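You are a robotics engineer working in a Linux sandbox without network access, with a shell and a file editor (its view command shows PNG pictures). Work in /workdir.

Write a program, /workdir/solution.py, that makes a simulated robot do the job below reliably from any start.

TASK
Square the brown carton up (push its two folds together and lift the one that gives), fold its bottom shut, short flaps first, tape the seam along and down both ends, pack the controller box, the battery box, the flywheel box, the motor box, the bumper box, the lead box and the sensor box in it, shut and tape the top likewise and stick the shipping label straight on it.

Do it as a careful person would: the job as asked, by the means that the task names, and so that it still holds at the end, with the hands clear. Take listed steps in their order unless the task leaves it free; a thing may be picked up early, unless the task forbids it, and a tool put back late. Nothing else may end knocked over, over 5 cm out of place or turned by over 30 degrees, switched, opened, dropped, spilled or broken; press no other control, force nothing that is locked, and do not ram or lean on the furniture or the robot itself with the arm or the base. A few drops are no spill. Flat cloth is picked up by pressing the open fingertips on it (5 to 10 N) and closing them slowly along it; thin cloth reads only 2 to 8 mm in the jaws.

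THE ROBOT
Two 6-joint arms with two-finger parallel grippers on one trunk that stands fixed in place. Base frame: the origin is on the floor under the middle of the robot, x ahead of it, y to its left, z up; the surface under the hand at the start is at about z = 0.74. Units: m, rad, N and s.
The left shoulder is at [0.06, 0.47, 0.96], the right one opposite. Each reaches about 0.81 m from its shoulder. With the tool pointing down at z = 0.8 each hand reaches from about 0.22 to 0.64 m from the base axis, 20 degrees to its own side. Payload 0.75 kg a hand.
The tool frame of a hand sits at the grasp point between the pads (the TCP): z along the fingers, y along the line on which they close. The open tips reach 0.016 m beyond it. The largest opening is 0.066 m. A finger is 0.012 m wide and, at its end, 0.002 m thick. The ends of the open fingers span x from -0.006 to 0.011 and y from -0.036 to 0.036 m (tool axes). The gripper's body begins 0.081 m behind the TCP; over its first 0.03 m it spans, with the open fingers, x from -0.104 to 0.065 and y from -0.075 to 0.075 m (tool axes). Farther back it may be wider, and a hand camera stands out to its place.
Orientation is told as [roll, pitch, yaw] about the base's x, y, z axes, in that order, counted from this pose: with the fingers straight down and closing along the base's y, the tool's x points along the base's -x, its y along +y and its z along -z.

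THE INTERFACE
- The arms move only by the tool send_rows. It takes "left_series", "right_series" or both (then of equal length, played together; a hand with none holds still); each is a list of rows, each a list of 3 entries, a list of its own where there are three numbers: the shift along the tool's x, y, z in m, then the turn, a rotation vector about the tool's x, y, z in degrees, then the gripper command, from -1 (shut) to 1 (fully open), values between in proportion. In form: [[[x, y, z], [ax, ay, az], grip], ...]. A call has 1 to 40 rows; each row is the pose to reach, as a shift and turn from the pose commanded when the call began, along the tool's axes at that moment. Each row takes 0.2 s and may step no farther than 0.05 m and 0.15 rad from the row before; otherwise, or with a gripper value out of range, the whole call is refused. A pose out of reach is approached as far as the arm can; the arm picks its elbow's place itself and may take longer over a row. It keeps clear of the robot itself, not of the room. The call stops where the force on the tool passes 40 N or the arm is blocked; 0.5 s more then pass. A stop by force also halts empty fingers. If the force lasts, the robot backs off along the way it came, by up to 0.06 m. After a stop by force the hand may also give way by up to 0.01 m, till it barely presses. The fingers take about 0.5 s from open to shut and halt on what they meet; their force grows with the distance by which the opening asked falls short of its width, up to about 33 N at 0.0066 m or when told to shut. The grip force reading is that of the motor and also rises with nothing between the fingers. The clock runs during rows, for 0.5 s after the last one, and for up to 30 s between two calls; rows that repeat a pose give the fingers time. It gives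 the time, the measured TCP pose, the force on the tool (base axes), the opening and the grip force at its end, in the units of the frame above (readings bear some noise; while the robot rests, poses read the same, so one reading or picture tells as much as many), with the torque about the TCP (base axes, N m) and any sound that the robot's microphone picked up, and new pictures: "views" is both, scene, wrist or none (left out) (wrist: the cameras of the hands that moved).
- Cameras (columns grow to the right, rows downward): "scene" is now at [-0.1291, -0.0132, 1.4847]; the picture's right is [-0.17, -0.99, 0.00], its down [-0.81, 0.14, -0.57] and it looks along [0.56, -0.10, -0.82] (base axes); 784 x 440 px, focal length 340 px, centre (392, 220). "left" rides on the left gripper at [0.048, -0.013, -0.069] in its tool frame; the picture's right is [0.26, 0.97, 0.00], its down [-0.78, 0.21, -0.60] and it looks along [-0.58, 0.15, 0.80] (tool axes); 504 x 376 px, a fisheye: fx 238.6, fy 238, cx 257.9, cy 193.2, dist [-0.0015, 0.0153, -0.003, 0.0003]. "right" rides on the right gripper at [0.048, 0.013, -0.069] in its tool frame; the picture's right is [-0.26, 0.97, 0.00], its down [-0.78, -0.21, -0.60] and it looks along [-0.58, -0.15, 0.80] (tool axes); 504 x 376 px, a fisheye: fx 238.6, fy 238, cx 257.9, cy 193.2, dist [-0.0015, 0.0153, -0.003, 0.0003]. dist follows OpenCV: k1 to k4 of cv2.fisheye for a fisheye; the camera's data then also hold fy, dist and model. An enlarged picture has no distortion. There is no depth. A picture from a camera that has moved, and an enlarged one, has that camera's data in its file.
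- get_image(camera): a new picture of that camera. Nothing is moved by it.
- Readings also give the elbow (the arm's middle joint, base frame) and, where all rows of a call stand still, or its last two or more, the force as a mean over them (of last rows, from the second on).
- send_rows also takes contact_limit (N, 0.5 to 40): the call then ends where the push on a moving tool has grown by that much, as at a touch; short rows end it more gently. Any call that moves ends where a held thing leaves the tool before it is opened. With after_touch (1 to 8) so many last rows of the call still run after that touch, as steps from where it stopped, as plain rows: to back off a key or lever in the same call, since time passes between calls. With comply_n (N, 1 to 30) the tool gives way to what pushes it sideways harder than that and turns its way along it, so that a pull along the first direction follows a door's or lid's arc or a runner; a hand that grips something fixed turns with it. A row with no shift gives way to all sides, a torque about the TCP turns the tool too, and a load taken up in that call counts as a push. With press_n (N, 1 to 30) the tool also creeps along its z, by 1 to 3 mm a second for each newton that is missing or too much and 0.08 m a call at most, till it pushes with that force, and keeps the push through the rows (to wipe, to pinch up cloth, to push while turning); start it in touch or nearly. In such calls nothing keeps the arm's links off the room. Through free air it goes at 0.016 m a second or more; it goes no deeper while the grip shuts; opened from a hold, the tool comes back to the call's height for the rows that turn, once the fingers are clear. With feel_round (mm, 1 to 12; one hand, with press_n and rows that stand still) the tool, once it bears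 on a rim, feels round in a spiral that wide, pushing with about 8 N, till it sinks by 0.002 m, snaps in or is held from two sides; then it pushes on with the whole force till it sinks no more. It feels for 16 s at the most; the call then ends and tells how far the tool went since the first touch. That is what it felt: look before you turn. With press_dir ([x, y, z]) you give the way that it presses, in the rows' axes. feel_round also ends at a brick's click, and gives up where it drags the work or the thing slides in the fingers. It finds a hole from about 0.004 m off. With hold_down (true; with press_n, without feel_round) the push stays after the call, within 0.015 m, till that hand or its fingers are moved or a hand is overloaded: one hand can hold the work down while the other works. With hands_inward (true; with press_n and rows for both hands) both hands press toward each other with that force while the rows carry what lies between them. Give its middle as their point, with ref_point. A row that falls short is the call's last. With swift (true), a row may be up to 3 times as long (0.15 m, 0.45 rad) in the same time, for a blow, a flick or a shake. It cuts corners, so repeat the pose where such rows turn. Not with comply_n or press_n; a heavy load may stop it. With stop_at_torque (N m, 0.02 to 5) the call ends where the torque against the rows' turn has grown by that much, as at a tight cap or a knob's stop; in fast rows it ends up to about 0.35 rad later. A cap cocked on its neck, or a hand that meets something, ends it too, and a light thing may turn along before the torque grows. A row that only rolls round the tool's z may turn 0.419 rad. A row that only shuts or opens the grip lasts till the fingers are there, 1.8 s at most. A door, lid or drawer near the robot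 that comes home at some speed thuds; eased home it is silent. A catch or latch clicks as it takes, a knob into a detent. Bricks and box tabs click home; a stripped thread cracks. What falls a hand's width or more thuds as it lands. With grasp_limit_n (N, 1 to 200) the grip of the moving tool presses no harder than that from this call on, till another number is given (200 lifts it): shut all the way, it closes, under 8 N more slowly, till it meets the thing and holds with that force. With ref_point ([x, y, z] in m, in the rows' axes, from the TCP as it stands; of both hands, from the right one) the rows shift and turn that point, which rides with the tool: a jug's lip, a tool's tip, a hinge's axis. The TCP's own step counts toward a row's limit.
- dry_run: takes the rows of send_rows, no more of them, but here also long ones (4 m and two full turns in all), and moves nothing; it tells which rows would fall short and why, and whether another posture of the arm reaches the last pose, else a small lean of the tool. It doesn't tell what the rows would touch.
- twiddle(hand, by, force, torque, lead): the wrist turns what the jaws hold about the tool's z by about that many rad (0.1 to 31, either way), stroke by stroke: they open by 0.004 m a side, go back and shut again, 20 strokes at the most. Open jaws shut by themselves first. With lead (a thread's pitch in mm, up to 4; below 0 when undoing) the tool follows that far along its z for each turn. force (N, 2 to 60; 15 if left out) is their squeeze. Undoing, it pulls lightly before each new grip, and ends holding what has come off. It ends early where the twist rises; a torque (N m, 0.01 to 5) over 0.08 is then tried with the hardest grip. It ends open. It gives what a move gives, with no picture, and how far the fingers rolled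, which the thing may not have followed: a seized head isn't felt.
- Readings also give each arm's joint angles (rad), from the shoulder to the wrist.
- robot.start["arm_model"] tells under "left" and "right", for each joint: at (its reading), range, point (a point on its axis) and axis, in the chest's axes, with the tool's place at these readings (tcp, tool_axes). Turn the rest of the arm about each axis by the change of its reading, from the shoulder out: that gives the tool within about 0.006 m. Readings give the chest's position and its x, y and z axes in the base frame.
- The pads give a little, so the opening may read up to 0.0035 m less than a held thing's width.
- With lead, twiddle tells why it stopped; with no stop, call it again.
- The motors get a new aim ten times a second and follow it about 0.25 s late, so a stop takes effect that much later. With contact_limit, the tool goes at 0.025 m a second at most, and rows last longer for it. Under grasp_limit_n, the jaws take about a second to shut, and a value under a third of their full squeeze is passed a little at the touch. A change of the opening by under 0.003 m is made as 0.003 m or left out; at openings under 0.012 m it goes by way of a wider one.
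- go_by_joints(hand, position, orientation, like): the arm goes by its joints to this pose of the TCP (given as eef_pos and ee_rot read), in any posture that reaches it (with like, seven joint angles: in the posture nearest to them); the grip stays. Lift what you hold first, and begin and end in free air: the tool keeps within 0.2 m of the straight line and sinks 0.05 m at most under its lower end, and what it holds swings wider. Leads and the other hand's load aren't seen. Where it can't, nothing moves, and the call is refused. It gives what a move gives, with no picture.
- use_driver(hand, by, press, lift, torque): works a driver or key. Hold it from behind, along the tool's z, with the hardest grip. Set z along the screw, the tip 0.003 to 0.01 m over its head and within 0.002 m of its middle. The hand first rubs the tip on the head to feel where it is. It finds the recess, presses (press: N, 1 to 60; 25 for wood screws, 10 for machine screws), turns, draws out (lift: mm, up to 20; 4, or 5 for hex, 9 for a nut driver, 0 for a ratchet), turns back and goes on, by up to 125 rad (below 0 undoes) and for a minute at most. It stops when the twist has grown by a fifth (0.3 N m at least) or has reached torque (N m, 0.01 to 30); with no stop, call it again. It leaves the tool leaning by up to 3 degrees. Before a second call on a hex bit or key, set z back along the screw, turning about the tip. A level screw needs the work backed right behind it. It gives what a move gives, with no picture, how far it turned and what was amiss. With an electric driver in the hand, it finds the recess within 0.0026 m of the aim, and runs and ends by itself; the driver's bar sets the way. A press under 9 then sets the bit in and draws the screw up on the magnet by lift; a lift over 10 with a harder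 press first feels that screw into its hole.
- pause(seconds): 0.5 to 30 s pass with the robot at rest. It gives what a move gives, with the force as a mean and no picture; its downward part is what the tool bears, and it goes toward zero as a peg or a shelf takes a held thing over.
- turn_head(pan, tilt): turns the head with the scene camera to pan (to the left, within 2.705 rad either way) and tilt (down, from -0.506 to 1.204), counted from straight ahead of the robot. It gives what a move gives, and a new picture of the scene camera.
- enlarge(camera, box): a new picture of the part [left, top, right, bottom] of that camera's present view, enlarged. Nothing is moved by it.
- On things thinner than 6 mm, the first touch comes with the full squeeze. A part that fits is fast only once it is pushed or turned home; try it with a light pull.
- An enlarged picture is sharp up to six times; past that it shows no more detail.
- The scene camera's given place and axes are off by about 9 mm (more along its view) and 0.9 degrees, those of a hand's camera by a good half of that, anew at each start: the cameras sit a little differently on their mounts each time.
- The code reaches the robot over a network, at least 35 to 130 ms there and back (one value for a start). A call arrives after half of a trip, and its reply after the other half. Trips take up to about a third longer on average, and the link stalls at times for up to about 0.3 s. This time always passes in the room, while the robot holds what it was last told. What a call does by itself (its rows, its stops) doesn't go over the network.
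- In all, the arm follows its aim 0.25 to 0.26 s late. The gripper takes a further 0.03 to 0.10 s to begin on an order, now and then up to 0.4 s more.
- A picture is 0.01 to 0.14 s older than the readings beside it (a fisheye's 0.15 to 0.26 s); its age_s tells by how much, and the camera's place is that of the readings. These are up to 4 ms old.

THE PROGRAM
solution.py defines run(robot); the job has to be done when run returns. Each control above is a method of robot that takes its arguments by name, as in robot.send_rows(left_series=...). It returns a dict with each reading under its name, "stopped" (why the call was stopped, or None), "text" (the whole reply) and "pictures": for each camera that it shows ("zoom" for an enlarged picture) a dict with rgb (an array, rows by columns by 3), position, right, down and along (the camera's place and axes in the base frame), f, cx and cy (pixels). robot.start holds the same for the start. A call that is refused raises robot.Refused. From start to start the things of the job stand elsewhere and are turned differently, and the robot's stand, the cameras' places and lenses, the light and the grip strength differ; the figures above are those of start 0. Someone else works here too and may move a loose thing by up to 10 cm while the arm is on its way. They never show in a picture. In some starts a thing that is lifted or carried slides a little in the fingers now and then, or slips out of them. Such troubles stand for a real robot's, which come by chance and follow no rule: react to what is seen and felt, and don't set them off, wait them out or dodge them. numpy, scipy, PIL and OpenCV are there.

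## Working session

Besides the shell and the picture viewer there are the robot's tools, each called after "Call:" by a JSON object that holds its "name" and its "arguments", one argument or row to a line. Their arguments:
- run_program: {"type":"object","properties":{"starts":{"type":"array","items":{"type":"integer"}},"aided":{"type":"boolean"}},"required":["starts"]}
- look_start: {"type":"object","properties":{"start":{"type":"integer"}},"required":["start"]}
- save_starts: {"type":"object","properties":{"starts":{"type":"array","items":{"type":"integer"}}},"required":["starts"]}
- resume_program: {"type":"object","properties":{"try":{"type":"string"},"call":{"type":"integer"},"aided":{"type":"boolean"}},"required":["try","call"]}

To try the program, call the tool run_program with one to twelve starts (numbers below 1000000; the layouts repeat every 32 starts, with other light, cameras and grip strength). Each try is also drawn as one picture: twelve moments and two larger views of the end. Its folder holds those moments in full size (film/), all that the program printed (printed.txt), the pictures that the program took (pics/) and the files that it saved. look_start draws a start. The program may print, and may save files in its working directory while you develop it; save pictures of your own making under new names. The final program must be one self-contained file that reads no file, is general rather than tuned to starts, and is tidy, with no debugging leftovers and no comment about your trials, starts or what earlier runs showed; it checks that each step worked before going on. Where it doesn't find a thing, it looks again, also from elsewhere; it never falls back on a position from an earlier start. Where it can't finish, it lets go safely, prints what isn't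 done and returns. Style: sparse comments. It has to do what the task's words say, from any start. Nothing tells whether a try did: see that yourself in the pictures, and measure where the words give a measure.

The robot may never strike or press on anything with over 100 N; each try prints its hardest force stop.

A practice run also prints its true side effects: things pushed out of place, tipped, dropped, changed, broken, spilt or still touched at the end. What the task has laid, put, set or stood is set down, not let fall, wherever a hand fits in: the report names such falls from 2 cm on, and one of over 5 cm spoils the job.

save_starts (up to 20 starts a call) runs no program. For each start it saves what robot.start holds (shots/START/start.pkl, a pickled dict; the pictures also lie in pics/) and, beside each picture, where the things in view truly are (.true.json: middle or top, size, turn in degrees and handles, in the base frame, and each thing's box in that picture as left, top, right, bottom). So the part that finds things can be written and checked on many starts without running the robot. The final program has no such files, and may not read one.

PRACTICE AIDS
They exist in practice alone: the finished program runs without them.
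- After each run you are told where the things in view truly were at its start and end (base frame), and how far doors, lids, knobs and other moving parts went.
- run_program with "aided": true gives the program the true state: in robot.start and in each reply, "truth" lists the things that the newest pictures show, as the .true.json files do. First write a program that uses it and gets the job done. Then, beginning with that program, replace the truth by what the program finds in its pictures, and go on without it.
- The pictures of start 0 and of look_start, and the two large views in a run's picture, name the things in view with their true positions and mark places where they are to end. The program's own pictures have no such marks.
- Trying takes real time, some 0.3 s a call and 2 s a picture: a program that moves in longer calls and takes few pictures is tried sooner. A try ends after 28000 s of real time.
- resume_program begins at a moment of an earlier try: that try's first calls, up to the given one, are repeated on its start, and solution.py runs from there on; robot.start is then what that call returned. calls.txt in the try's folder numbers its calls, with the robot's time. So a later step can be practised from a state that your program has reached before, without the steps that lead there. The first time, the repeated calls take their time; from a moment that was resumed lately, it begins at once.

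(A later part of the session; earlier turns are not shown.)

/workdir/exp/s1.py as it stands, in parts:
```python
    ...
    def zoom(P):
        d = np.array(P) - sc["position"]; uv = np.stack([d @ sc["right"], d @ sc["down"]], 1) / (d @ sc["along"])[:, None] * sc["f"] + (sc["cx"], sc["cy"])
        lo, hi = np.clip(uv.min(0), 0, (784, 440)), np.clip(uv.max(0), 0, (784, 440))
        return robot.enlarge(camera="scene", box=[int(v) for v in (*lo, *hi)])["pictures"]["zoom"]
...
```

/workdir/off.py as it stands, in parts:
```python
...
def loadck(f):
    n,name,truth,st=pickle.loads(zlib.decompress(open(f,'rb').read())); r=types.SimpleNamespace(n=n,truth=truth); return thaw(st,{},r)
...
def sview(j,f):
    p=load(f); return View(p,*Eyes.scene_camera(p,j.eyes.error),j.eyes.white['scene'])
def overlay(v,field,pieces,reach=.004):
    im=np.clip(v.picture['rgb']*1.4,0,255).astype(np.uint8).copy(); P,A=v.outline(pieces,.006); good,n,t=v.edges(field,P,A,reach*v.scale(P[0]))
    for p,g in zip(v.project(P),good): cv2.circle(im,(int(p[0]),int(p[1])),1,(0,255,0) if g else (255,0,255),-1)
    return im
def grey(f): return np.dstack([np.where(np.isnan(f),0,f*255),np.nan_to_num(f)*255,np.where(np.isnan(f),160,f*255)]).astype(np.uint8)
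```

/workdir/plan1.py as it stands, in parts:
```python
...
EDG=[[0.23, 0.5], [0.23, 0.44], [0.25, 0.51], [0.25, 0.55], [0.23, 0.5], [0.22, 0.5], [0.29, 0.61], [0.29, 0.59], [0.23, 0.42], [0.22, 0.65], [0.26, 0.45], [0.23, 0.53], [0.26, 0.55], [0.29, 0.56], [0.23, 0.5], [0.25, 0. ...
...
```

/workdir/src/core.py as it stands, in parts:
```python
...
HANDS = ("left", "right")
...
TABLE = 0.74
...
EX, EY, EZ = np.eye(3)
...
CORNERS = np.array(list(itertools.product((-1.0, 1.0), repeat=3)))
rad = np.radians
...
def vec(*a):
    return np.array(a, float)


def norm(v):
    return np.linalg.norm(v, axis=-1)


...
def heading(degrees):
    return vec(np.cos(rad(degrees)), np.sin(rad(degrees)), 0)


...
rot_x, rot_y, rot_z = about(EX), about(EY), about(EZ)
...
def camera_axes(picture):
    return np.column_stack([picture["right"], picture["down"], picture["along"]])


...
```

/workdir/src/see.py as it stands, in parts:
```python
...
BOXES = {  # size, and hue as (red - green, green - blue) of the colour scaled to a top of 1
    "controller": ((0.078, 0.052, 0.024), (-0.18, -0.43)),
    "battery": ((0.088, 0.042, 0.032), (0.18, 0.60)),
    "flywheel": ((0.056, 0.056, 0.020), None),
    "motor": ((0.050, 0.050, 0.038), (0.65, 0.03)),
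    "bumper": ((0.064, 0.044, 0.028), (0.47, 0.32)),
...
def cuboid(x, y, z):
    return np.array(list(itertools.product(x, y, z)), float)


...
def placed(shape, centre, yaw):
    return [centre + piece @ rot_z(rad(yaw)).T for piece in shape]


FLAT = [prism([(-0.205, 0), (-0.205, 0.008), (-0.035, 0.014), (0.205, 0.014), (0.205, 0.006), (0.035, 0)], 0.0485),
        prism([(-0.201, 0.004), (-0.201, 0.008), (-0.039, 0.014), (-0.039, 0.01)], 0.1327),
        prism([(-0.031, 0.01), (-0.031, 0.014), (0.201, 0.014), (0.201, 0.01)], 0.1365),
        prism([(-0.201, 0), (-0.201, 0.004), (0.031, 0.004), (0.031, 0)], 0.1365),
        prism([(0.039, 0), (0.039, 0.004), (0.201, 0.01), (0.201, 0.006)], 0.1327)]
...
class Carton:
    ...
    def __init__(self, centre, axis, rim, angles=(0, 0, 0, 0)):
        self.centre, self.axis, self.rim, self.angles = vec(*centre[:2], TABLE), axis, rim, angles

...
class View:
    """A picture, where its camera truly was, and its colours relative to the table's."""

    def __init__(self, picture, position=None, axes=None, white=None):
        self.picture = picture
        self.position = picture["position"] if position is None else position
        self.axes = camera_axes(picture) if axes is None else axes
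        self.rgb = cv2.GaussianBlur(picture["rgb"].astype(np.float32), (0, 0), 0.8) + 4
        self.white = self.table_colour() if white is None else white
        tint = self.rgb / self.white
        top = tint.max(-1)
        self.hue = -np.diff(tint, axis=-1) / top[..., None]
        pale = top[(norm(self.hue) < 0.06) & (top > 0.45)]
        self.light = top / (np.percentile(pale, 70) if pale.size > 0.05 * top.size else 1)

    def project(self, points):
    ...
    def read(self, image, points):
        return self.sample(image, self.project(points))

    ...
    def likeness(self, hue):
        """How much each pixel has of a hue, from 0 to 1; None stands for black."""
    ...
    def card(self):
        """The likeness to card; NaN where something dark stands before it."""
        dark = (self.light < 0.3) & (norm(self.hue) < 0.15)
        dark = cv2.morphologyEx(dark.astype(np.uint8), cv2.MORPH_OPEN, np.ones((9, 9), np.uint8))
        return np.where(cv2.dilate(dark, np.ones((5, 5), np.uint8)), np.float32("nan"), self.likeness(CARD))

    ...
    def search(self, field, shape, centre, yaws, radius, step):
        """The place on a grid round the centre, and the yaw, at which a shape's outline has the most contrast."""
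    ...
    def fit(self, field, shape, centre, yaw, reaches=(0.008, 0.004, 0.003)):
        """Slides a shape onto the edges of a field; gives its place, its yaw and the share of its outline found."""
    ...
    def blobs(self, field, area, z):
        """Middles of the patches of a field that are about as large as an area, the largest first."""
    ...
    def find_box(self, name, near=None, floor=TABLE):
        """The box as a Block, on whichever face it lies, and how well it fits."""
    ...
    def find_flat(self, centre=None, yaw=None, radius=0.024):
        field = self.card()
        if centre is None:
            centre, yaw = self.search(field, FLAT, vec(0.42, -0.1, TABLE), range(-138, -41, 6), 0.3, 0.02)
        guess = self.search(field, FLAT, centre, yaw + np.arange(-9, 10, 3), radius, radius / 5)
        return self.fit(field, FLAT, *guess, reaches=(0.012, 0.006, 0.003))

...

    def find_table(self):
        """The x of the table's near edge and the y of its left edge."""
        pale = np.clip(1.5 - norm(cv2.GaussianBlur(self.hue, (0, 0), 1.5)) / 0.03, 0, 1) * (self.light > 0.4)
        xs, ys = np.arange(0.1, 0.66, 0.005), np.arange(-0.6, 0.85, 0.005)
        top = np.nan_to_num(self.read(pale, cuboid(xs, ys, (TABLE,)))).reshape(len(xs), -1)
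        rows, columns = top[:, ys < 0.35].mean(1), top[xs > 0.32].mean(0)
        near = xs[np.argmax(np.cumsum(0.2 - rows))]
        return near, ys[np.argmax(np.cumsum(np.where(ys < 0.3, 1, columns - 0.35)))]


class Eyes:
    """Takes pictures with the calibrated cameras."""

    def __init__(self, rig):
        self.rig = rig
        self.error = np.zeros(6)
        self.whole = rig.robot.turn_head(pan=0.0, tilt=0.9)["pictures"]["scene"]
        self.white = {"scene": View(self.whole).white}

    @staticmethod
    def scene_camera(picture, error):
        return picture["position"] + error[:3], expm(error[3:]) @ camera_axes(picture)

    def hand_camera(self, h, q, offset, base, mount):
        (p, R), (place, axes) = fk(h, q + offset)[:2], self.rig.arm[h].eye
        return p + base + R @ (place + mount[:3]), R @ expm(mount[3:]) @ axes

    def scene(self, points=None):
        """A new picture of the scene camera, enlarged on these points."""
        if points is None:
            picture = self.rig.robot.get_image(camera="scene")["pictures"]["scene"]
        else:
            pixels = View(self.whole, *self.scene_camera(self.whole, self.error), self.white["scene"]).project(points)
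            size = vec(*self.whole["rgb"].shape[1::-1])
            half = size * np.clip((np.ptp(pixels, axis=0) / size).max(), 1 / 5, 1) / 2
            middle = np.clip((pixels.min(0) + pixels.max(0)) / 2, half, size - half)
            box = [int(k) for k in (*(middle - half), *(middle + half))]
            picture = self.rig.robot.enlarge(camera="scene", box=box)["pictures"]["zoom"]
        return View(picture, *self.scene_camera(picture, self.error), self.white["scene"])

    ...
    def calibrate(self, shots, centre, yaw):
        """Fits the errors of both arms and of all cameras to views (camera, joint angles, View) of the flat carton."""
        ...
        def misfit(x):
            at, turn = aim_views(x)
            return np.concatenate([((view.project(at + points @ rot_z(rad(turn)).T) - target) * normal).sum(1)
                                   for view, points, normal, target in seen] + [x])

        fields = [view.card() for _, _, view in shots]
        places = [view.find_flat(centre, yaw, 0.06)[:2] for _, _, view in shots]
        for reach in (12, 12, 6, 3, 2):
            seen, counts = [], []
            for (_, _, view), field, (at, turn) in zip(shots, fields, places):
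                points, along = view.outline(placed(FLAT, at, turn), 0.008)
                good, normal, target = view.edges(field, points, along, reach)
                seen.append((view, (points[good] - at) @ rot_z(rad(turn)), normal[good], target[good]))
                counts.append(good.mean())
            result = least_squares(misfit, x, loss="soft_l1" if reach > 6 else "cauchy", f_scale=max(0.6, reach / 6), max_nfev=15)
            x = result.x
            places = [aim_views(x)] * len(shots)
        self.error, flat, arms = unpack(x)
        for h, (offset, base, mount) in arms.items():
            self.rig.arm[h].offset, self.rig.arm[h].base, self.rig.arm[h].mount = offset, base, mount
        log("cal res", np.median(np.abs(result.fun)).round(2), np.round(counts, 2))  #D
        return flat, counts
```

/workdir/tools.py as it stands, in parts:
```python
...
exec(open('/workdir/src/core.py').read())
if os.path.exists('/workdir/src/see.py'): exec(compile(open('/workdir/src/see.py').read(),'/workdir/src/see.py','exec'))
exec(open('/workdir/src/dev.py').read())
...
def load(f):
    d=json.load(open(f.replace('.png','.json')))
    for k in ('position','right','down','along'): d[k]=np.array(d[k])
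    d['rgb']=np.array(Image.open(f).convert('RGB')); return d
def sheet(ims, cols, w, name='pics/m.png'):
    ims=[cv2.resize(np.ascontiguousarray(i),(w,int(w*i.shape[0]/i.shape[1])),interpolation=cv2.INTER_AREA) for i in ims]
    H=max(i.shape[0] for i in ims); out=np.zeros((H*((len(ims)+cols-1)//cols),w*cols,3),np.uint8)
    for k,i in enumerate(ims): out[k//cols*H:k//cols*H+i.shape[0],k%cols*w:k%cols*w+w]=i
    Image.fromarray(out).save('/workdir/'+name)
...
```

```bash
cd /workdir && ls runs/091_start2/pics | grep zoom.png | tail -8 | tr '\n' ' '; cat > t2.py <<'EOF'
exec(open('off.py').read())
import glob
j=loadck('runs/091_start2/calibrate.ck'); T=j.rig.robot.truth['flywheel box']; print(T['centre'],T['yaw'])
F=sorted(glob.glob('runs/091_start2/pics/*zoom.png')); ims=[]
for f in (F[-6],F[-3]):
    v=sview(j,f); field=v.likeness(None); b,s=v.find_box('flywheel'); print(f,b and b.centre,s,[p.round(3) for p in v.blobs(field,.056**2,TABLE+.015)])
    u,w=v.project(np.array(T['centre'])).astype(int); 
    for im in (np.clip(v.picture['rgb']*1.3,0,255).astype(np.uint8),grey(field)): ims.append(cv2.resize(im[max(w-50,0):w+50,max(u-70,0):u+70],(350,250)))
sheet(ims,4,350)
EOF
python3 t2.py
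```

```text
008_zoom.png 084_zoom.png 087_zoom.png 088_zoom.png 089_zoom.png 090_zoom.png 091_zoom.png 092_zoom.png [0.592, 0.249, 0.75] 153.0
runs/091_start2/pics/087_zoom.png [0.591 0.227 0.75 ] 0.41308186097169736 [array([0.229, 0.126, 0.755]), array([0.416, 0.498, 0.755]), array([0.584, 0.226, 0.755]), array([ 0.257, -0.07 ,  0.755]), array([0.313, 0.259, 0.755])]
runs/091_start2/pics/090_zoom.png [0.588 0.224 0.75 ] 0.42106706199090116 [array([0.584, 0.226, 0.755])]
```

View /workdir/pics/m.png

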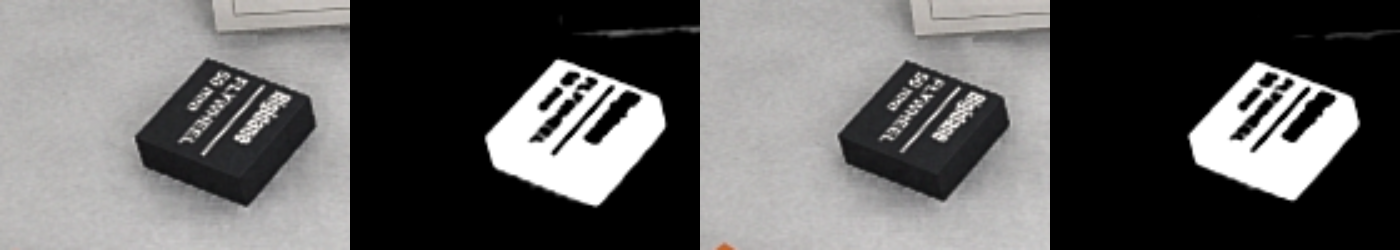

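```bash
cd /workdir && cat > t2.py <<'EOF'
exec(open('off.py').read())
import glob
j=loadck('runs/091_start2/calibrate.ck'); TT=j.rig.robot.truth
v=sview(j,'runs/091_start2/pics/087_zoom.png'); field=v.likeness(None); shape=[CORNERS*(.056,.056,.02)/2]
c,y,s=v.fit(field,shape,*v.search(field,shape,vec(.584,.226,.75),range(0,180,12),.024,.004)); print(c,y,s,np.nan_to_num(v.read(field,c+CORNERS*(.056,.056,.02)/4@rot_z(rad(y)).T)).round(1))
print(j.eyes.error, j.flat, TT['brown carton inside']['top'])
for k in BOXES:
    b,s=v.find_box(k); print(k, b and ((b.centre-TT[k+' box']['centre'])*1000).round(), round(s,2), TT[k+' box']['centre'])
for h in HANDS: print(j.rig.arm[h].base, np.degrees(j.rig.arm[h].offset).round(1))
EOF
python3 t2.py; head -3 runs/091_start2/log.txt
```

```text
[0.588 0.23  0.75 ] 61.857273679864306 0.33686731411960624 [1.  0.  1.  1.  0.1 0.  1.  1. ]
[ 0.085  0.039  0.026 -0.043  0.085 -0.045] (array([ 0.377, -0.152,  0.74 ]), np.float64(-91.9443809631966)) [0.332, -0.066, 0.828]
controller [17. -7.  0.] 0.54 [0.386, 0.13, 0.752]
battery [24. -6.  0.] 0.73 [0.32, 0.267, 0.756]
flywheel [ -1. -22.   0.] 0.41 [0.592, 0.249, 0.75]
motor [23. -3.  0.] 0.87 [0.303, 0.11, 0.759]
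bumper [  5. -23.   8.] 0.7 [0.469, 0.324, 0.754]
lead [  6. -11.   0.] 0.51 [0.539, 0.07, 0.753]
sensor [ 11. -14.   0.] 0.47 [0.465, 0.179, 0.751]
[-0.001 -0.004  0.003] [ 0.3  0.2  0.1 -1.9 -0.8 -0.7]
[0.001 0.002 0.001] [ 0.1 -0.3  0.3 -0.8 -1.1 -0.7]
cal res 0.26 [0.61 0.71 0.44 0.7  0.62 0.55 0.59 0.61 0.63 0.6  0.53 0.59 0.6  0.7  0.54 0.65 0.57]
CK calibrate #64 t=170
   see controller far [17. -7.  0.] yaw 4 share 0.54
```

```bash
cd /workdir && ls runs/*/cal.dat | tr '\n' ' '; python3 - <<'EOF'
s=open('/workdir/src/see.py').read()
s=s.replace('''            return np.concatenate([((view.project(at + points @ rot_z(rad(turn)).T) - target) * normal).sum(1)
                                   for view, points, normal, target in seen] + [x])
''','''            off = np.concatenate([((view.project(at + points @ rot_z(rad(turn)).T) - target) * normal).sum(1)
                                  for view, points, normal, target in seen])
            scale = max(0.6, reach / 3)
            return np.r_[WEIGHT * scale * np.sign(off) * np.sqrt(np.log1p((off / scale) ** 2)), x]
''')
s=s.replace('''            result = least_squares(misfit, x, loss="soft_l1" if reach > 6 else "cauchy", f_scale=max(0.6, reach / 6), max_nfev=15)
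''','''            result = least_squares(misfit, x, max_nfev=15)
''')
open('/workdir/src/see.py','w').write(s)
EOF
cat > t3.py <<'EOF'
exec(open('off.py').read())
import glob,sys
from multiprocessing import Pool
def one(a):
    global WEIGHT
    d,WEIGHT=a
    shots,whole,truth=pickle.load(open(d+'/cal.dat','rb')); j=loadck(d+'/calibrate.ck'); e=j.eyes; old=e.error.copy()
    V=[]
    for h,q,p in shots:
        if h=='scene': V.append((h,q,View(p,white=e.white['scene'])))
        else: V.append((h,q,View(p,*e.hand_camera(h,q,np.zeros(6),np.zeros(3),np.zeros(6)),e.white[h])))
    c,y,_=V[0][2].find_flat()
    (c,y),cnt=e.calibrate(V,c,y)
    t=truth['brown carton inside']; u=heading(t['yaw']); fe=c-(vec(*t['top'][:2],TABLE)+.085*u+.045*np.cross(EZ,u))
    F=sorted(glob.glob(d+'/pics/*zoom.png')); v=sview(j,F[1]); E=[];S=[]
    for k in BOXES:
        if k+' box' in truth:
            b,s=v.find_box(k)
            if s>.4 and norm(b.centre-truth[k+' box']['centre'])<.05: E.append(norm((b.centre-truth[k+' box']['centre']-fe)[:2])); S.append(s)
    return f"{d[5:]} W{WEIGHT} old{norm(old[:3])*1000:.0f} scene{(e.error[:3]*1000).round()} {np.degrees(norm(e.error[3:])):.1f} flat{(fe[:2]*1000).round()} {y-t['yaw']:.1f} boxrel {np.mean(E)*1000:.1f}/{np.max(E)*1000:.1f} sh{np.mean(S):.2f} cnt{np.median(cnt):.2f} L{np.degrees(j.rig.arm['left'].offset).round(1)}"
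D=[f[:-8] for f in sorted(glob.glob('runs/09*/cal.dat')) if glob.glob(f[:-8]+'/calibrate.ck')]
with Pool(4) as P: print('\n'.join(P.map(one,[(d,w) for d in D for w in (1,.5,.25)])))
EOF
nproc; time python3 t3.py
```

```text
runs/058_start0/cal.dat runs/090_start0/cal.dat runs/090_start1/cal.dat runs/090_start2/cal.dat runs/090_start3/cal.dat runs/091_start1/cal.dat runs/091_start2/cal.dat runs/091_start3/cal.dat 2
numpy/_core/fromnumeric.py:3860: RuntimeWarning: Mean of empty slice.
  return _methods._mean(a, axis=axis, dtype=dtype,
numpy/_core/_methods.py:144: RuntimeWarning: invalid value encountered in scalar divide
  ret = ret.dtype.type(ret / rcount)
numpy/_core/fromnumeric.py:3860: RuntimeWarning: Mean of empty slice.
  return _methods._mean(a, axis=axis, dtype=dtype,
numpy/_core/_methods.py:144: RuntimeWarning: invalid value encountered in scalar divide
  ret = ret.dtype.type(ret / rcount)
multiprocessing.pool.RemoteTraceback: 
"""
Traceback (most recent call last):
  File "/workdir/t3.py", line 20, in one
    return f"{d[5:]} W{WEIGHT} old{norm(old[:3])*1000:.0f} scene{(e.error[:3]*1000).round()} {np.degrees(norm(e.error[3:])):.1f} flat{(fe[:2]*1000).round()} {y-t['yaw']:.1f} boxrel {np.mean(E)*1000:.1f}/{np.max(E)*1000:.1f} sh{np.mean(S):.2f} cnt{np.median(cnt):.2f} L{np.degrees(j.rig.arm['left'].offset).round(1)}"
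                                                                                                                                                                                                            ~~~~~~^^^
ValueError: zero-size array to reduction operation maximum which has no identity
"""

The above exception was the direct cause of the following exception:

Traceback (most recent call last):
  File "/workdir/t3.py", line 22, in <module>
    with Pool(4) as P: print('\n'.join(P.map(one,[(d,w) for d in D for w in (1,.5,.25)])))
                                       ~~~~~^^^^^^^^^^^^^^^^^^^^^^^^^^^^^^^^^^^^^^^^^^^^
ValueError: zero-size array to reduction operation maximum which has no identity

real	2m5.823s
user	4m8.014s
sys	0m1.054s
```

```bash
cd /workdir && sed -i 's/sview(j,F\[1\])/sview(j,F[2])/; s/^D=.*/D=sys.argv[1:]/; s/Pool(4)/Pool(2)/' t3.py && time OMP_NUM_THREADS=1 python3 t3.py runs/090_start0 runs/091_start1 runs/091_start2 runs/091_start3 2>&1 | tail -14
```

```text
090_start0 W1 old2 scene[-1.  0. -2.] 1.1 flat[5. 0.] -0.9 boxrel 4.2/6.4 sh0.91 cnt0.71 L[ 0.6  0.5 -0.5 -3.4 -1.  -1.8]
090_start0 W0.5 old2 scene[-0.  0. -1.] 1.1 flat[5. 0.] -0.9 boxrel 4.2/6.4 sh0.88 cnt0.70 L[ 0.6  0.3 -0.4 -3.4 -1.  -1.9]
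090_start0 W0.25 old2 scene[ 1. -1.  0.] 0.9 flat[5. 0.] -0.9 boxrel 3.4/5.3 sh0.91 cnt0.70 L[ 0.7  0.2 -0.3 -3.4 -1.  -1.7]
091_start1 W1 old3 scene[-6. -3.  2.] 1.0 flat[ 1. -4.] -0.4 boxrel 3.0/4.8 sh0.89 cnt0.76 L[-0.8 -0.7 -0.2  3.5  1.5 -1.6]
091_start1 W0.5 old3 scene[-6. -2.  3.] 0.9 flat[ 1. -4.] -0.4 boxrel 3.1/4.9 sh0.90 cnt0.75 L[-0.8 -0.6 -0.3  3.5  1.5 -1.7]
091_start1 W0.25 old3 scene[-4. -1.  3.] 0.8 flat[ 1. -4.] -0.5 boxrel 3.5/5.4 sh0.91 cnt0.73 L[-0.8 -0.6 -0.3  3.5  1.5 -1.7]
091_start2 W1 old97 scene[11. -7.  9.] 1.0 flat[1. 5.] 0.3 boxrel 25.3/28.4 sh0.95 cnt0.58 L[ 0.1  0.3  0.1 -1.9 -0.8 -0.8]
091_start2 W0.5 old97 scene[ 6. -3.  3.] 1.0 flat[2. 4.] 0.4 boxrel 24.0/27.5 sh0.92 cnt0.58 L[ 0.1  0.3  0.1 -1.9 -0.8 -0.7]
091_start2 W0.25 old97 scene[ 4. -2.  2.] 0.9 flat[2. 3.] 0.5 boxrel 21.4/24.2 sh0.92 cnt0.57 L[ 0.2  0.3  0.2 -1.9 -0.8 -0.6]
091_start3 W1 old13 scene[-9. -2. -4.] 0.7 flat[7. 4.] 0.3 boxrel 2.3/3.3 sh0.85 cnt0.69 L[ 0.3 -0.1 -0.  -1.6 -0.5 -1.3]
091_start3 W0.5 old13 scene[-9. -2. -3.] 0.7 flat[7. 4.] 0.3 boxrel 2.2/3.2 sh0.85 cnt0.68 L[ 0.3 -0.1 -0.  -1.6 -0.5 -1.3]
091_start3 W0.25 old13 scene[-7.  0. -1.] 0.7 flat[6. 3.] 0.2 boxrel 2.3/3.0 sh0.82 cnt0.69 L[ 0.3 -0.1 -0.1 -1.6 -0.5 -1.3]
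real	0m41.703s
user	1m19.915s
sys	0m0.473s
```

```bash
cd /workdir && cat > t2.py <<'EOF'
exec(open('off.py').read())
import glob
WEIGHT=.4; d='runs/091_start2'
shots,whole,truth=pickle.load(open(d+'/cal.dat','rb')); j=loadck(d+'/calibrate.ck'); e=j.eyes
V=[(h,q,View(p,white=e.white['scene']) if h=='scene' else View(p,*e.hand_camera(h,q,np.zeros(6),np.zeros(3),np.zeros(6)),e.white[h])) for h,q,p in shots]
c,y,_=V[0][2].find_flat(); print(c,y)
(c,y),cnt=e.calibrate(V,c,y); print(c,y,e.error)
F=sorted(glob.glob(d+'/pics/*zoom.png')); v=sview(j,F[2])
for k in BOXES:
    b,s=v.find_box(k); print(k, b and ((b.centre-truth[k+' box']['centre'])*1000).round(), round(s,2), truth[k+' box']['centre'])
sheet([overlay(V[0][2],V[0][2].card(),placed(FLAT,c,y)),overlay(V[3][2],V[3][2].card(),placed(FLAT,c,y))],2,700)
EOF
python3 t2.py
```

```text
[ 0.38 -0.14  0.74] -90.89930039149861
[ 0.376 -0.149  0.74 ] -91.59172381560496 [ 0.005 -0.003  0.003  0.    -0.011 -0.014]
controller [25.  2.  0.] 0.86 [0.386, 0.13, 0.752]
battery [24.  3.  0.] 0.98 [0.32, 0.267, 0.756]
flywheel [30.  5.  0.] 0.99 [0.592, 0.249, 0.75]
motor [23.  2.  0.] 0.93 [0.303, 0.11, 0.759]
bumper [27.  5.  0.] 0.98 [0.469, 0.324, 0.754]
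lead [27.  2.  0.] 0.85 [0.539, 0.07, 0.753]
sensor [27.  3.  0.] 0.86 [0.465, 0.179, 0.751]
```

View /workdir/pics/m.png

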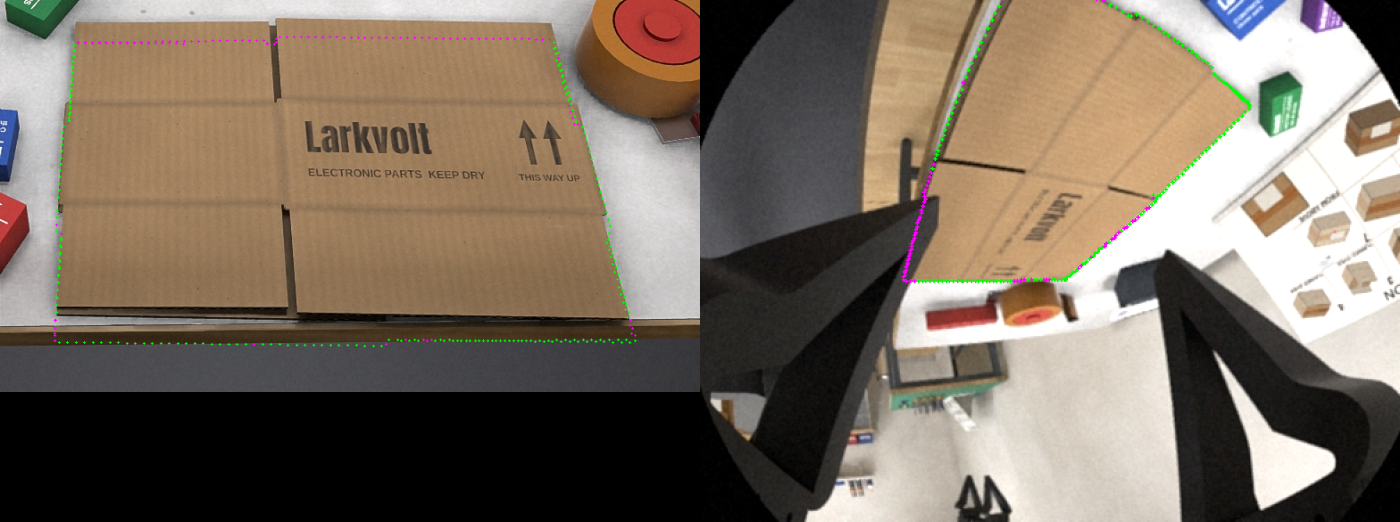

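```bash
cd /workdir && python3 - <<'EOF'
s=open('/workdir/src/see.py').read()
s=s.replace("np.r_[WEIGHT * scale","np.r_[0.5 * scale")
a=s.index("    def find_table"); b=s.index("class Eyes")
s=s[:a]+'''    def find_table(self):
        """Two points on the table's near edge, and the y of its left edge."""
        pale = np.clip(1.5 - norm(cv2.GaussianBlur(self.hue, (0, 0), 1.5)) / 0.03, 0, 1) * (self.light > 0.4)
        ends = [cuboid((right, left), (-0.5, 0.4), (TABLE,))[::3] for right, left, _ in cuboid(*[np.arange(0.16, 0.36, 0.002)] * 2, (0,))]
        lines = np.linspace(*np.swapaxes(ends, 0, 1), 60)
        steps = np.nansum(self.read(pale, lines + 0.003 * EX) - self.read(pale, lines - 0.003 * EX), 0)
        ys = np.arange(0.3, 0.85, 0.005)
        columns = np.nan_to_num(self.read(pale, cuboid(np.arange(0.32, 0.66, 0.005), ys, (TABLE,)))).reshape(-1, len(ys)).mean(0)
        return ends[steps.argmax()], ys[np.argmax(np.cumsum(columns - 0.35))]


'''+s[b:]
s=s.replace('''    def __init__(self, picture, position=None, axes=None, white=None):
        self.picture = picture
''','''    def __init__(self, picture, position=None, axes=None, white=None, brink=None):
        self.picture, self.brink = picture, brink
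''')
s=s.replace('''        """The likeness to card; NaN where something dark stands before it."""
''','''        """The likeness to card; NaN where something dark stands before it, and on the table's brown edge."""
''')
s=s.replace('''        return np.where(cv2.dilate(dark''','''        if self.brink is not None:
            (a, b, c), pic = self.brink @ camera_axes(self.picture), self.picture
            rows, columns = np.indices(dark.shape)
            dark[a * (columns - pic["cx"]) + b * (rows - pic["cy"]) + c * pic["f"] < 0] = 1
        return np.where(cv2.dilate(dark''')
s=s.replace('''        self.white = {"scene": View(self.whole).white}
''','''        view = View(self.whole)
        self.white = {"scene": view.white}
        self.brink = np.cross(*view.find_table()[0] - view.position)
''')
s=s.replace('''        return View(picture, *self.scene_camera(picture, self.error), self.white["scene"])''','''        return View(picture, *self.scene_camera(picture, self.error), self.white["scene"], self.brink)''')
open('/workdir/src/see.py','w').write(s)
EOF
cat > t2.py <<'EOF'
exec(open('off.py').read())
for n in list(range(16))+[34,72,109]:
    p=pickle.load(open(f'shots/{n}/start.pkl','rb'))['pictures']['scene']; v=View(p); e,l=v.find_table(); print(n,e[:,0],round(l,2),EDG[n%32], np.sign(np.cross(*e-v.position)@(vec(.5,0,TABLE)-v.position)),end=' | ')
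EOF
python3 t2.py; grep -n "edges" src/job*.py src/dev.py | cut -c1-170
```

```text
0 [0.23  0.236] 0.5 [0.23, 0.5] 1.0 | 1 [0.226 0.25 ] 0.44 [0.23, 0.44] 1.0 | 2 [0.256 0.246] 0.51 [0.25, 0.51] 1.0 | 3 [0.25  0.266] 0.55 [0.25, 0.55] 1.0 | 4 [0.234 0.238] 0.5 [0.23, 0.5] 1.0 | 5 [0.222 0.224] 0.5 [0.22, 0.5] 1.0 | 6 [0.296 0.288] 0.61 [0.29, 0.61] 1.0 | 7 [0.292 0.284] 0.59 [0.29, 0.59] 1.0 | 8 [0.228 0.256] 0.42 [0.23, 0.42] 1.0 | 9 [0.222 0.22 ] 0.65 [0.22, 0.65] 1.0 | 10 [0.258 0.26 ] 0.45 [0.26, 0.45] 1.0 | 11 [0.232 0.24 ] 0.53 [0.23, 0.53] 1.0 | 12 [0.254 0.266] 0.55 [0.26, 0.55] 1.0 | 13 [0.288 0.294] 0.56 [0.29, 0.56] 1.0 | 14 [0.234 0.234] 0.5 [0.23, 0.5] 1.0 | 15 [0.254 0.248] 0.55 [0.25, 0.55] 1.0 | 34 [0.25  0.242] 0.51 [0.25, 0.51] 1.0 | 72 [0.238 0.238] 0.44 [0.23, 0.42] 1.0 | 109 [0.278 0.296] 0.56 [0.29, 0.56] 1.0 | src/job.py:57:        self.eyes = self.edges = self.flat = self.tube = self.carton = self.label = None
src/job.py:105:        """Finds the table's edges and all the things of the job."""
src/job.py:107:        self.edges = eyes.scene().find_table()
src/job.py:108:        left = eyes.scene(cuboid((0.24, 0.72), (-0.2, self.edges[1]), (TABLE,)))
src/job.py:257:        (near, left), spots = self.edges, []
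src/job2.py:133:        goal = Carton((max(at[0], self.edges[0] + 0.09), at[1]), axis, rim)
src/job2.py:594:        """With the boxes under them the short flaps cannot be creased flat, so the right hand wedges both down."""
src/dev.py:53:    log("survey", " ".join(out), np.round(j.edges, 2))
```

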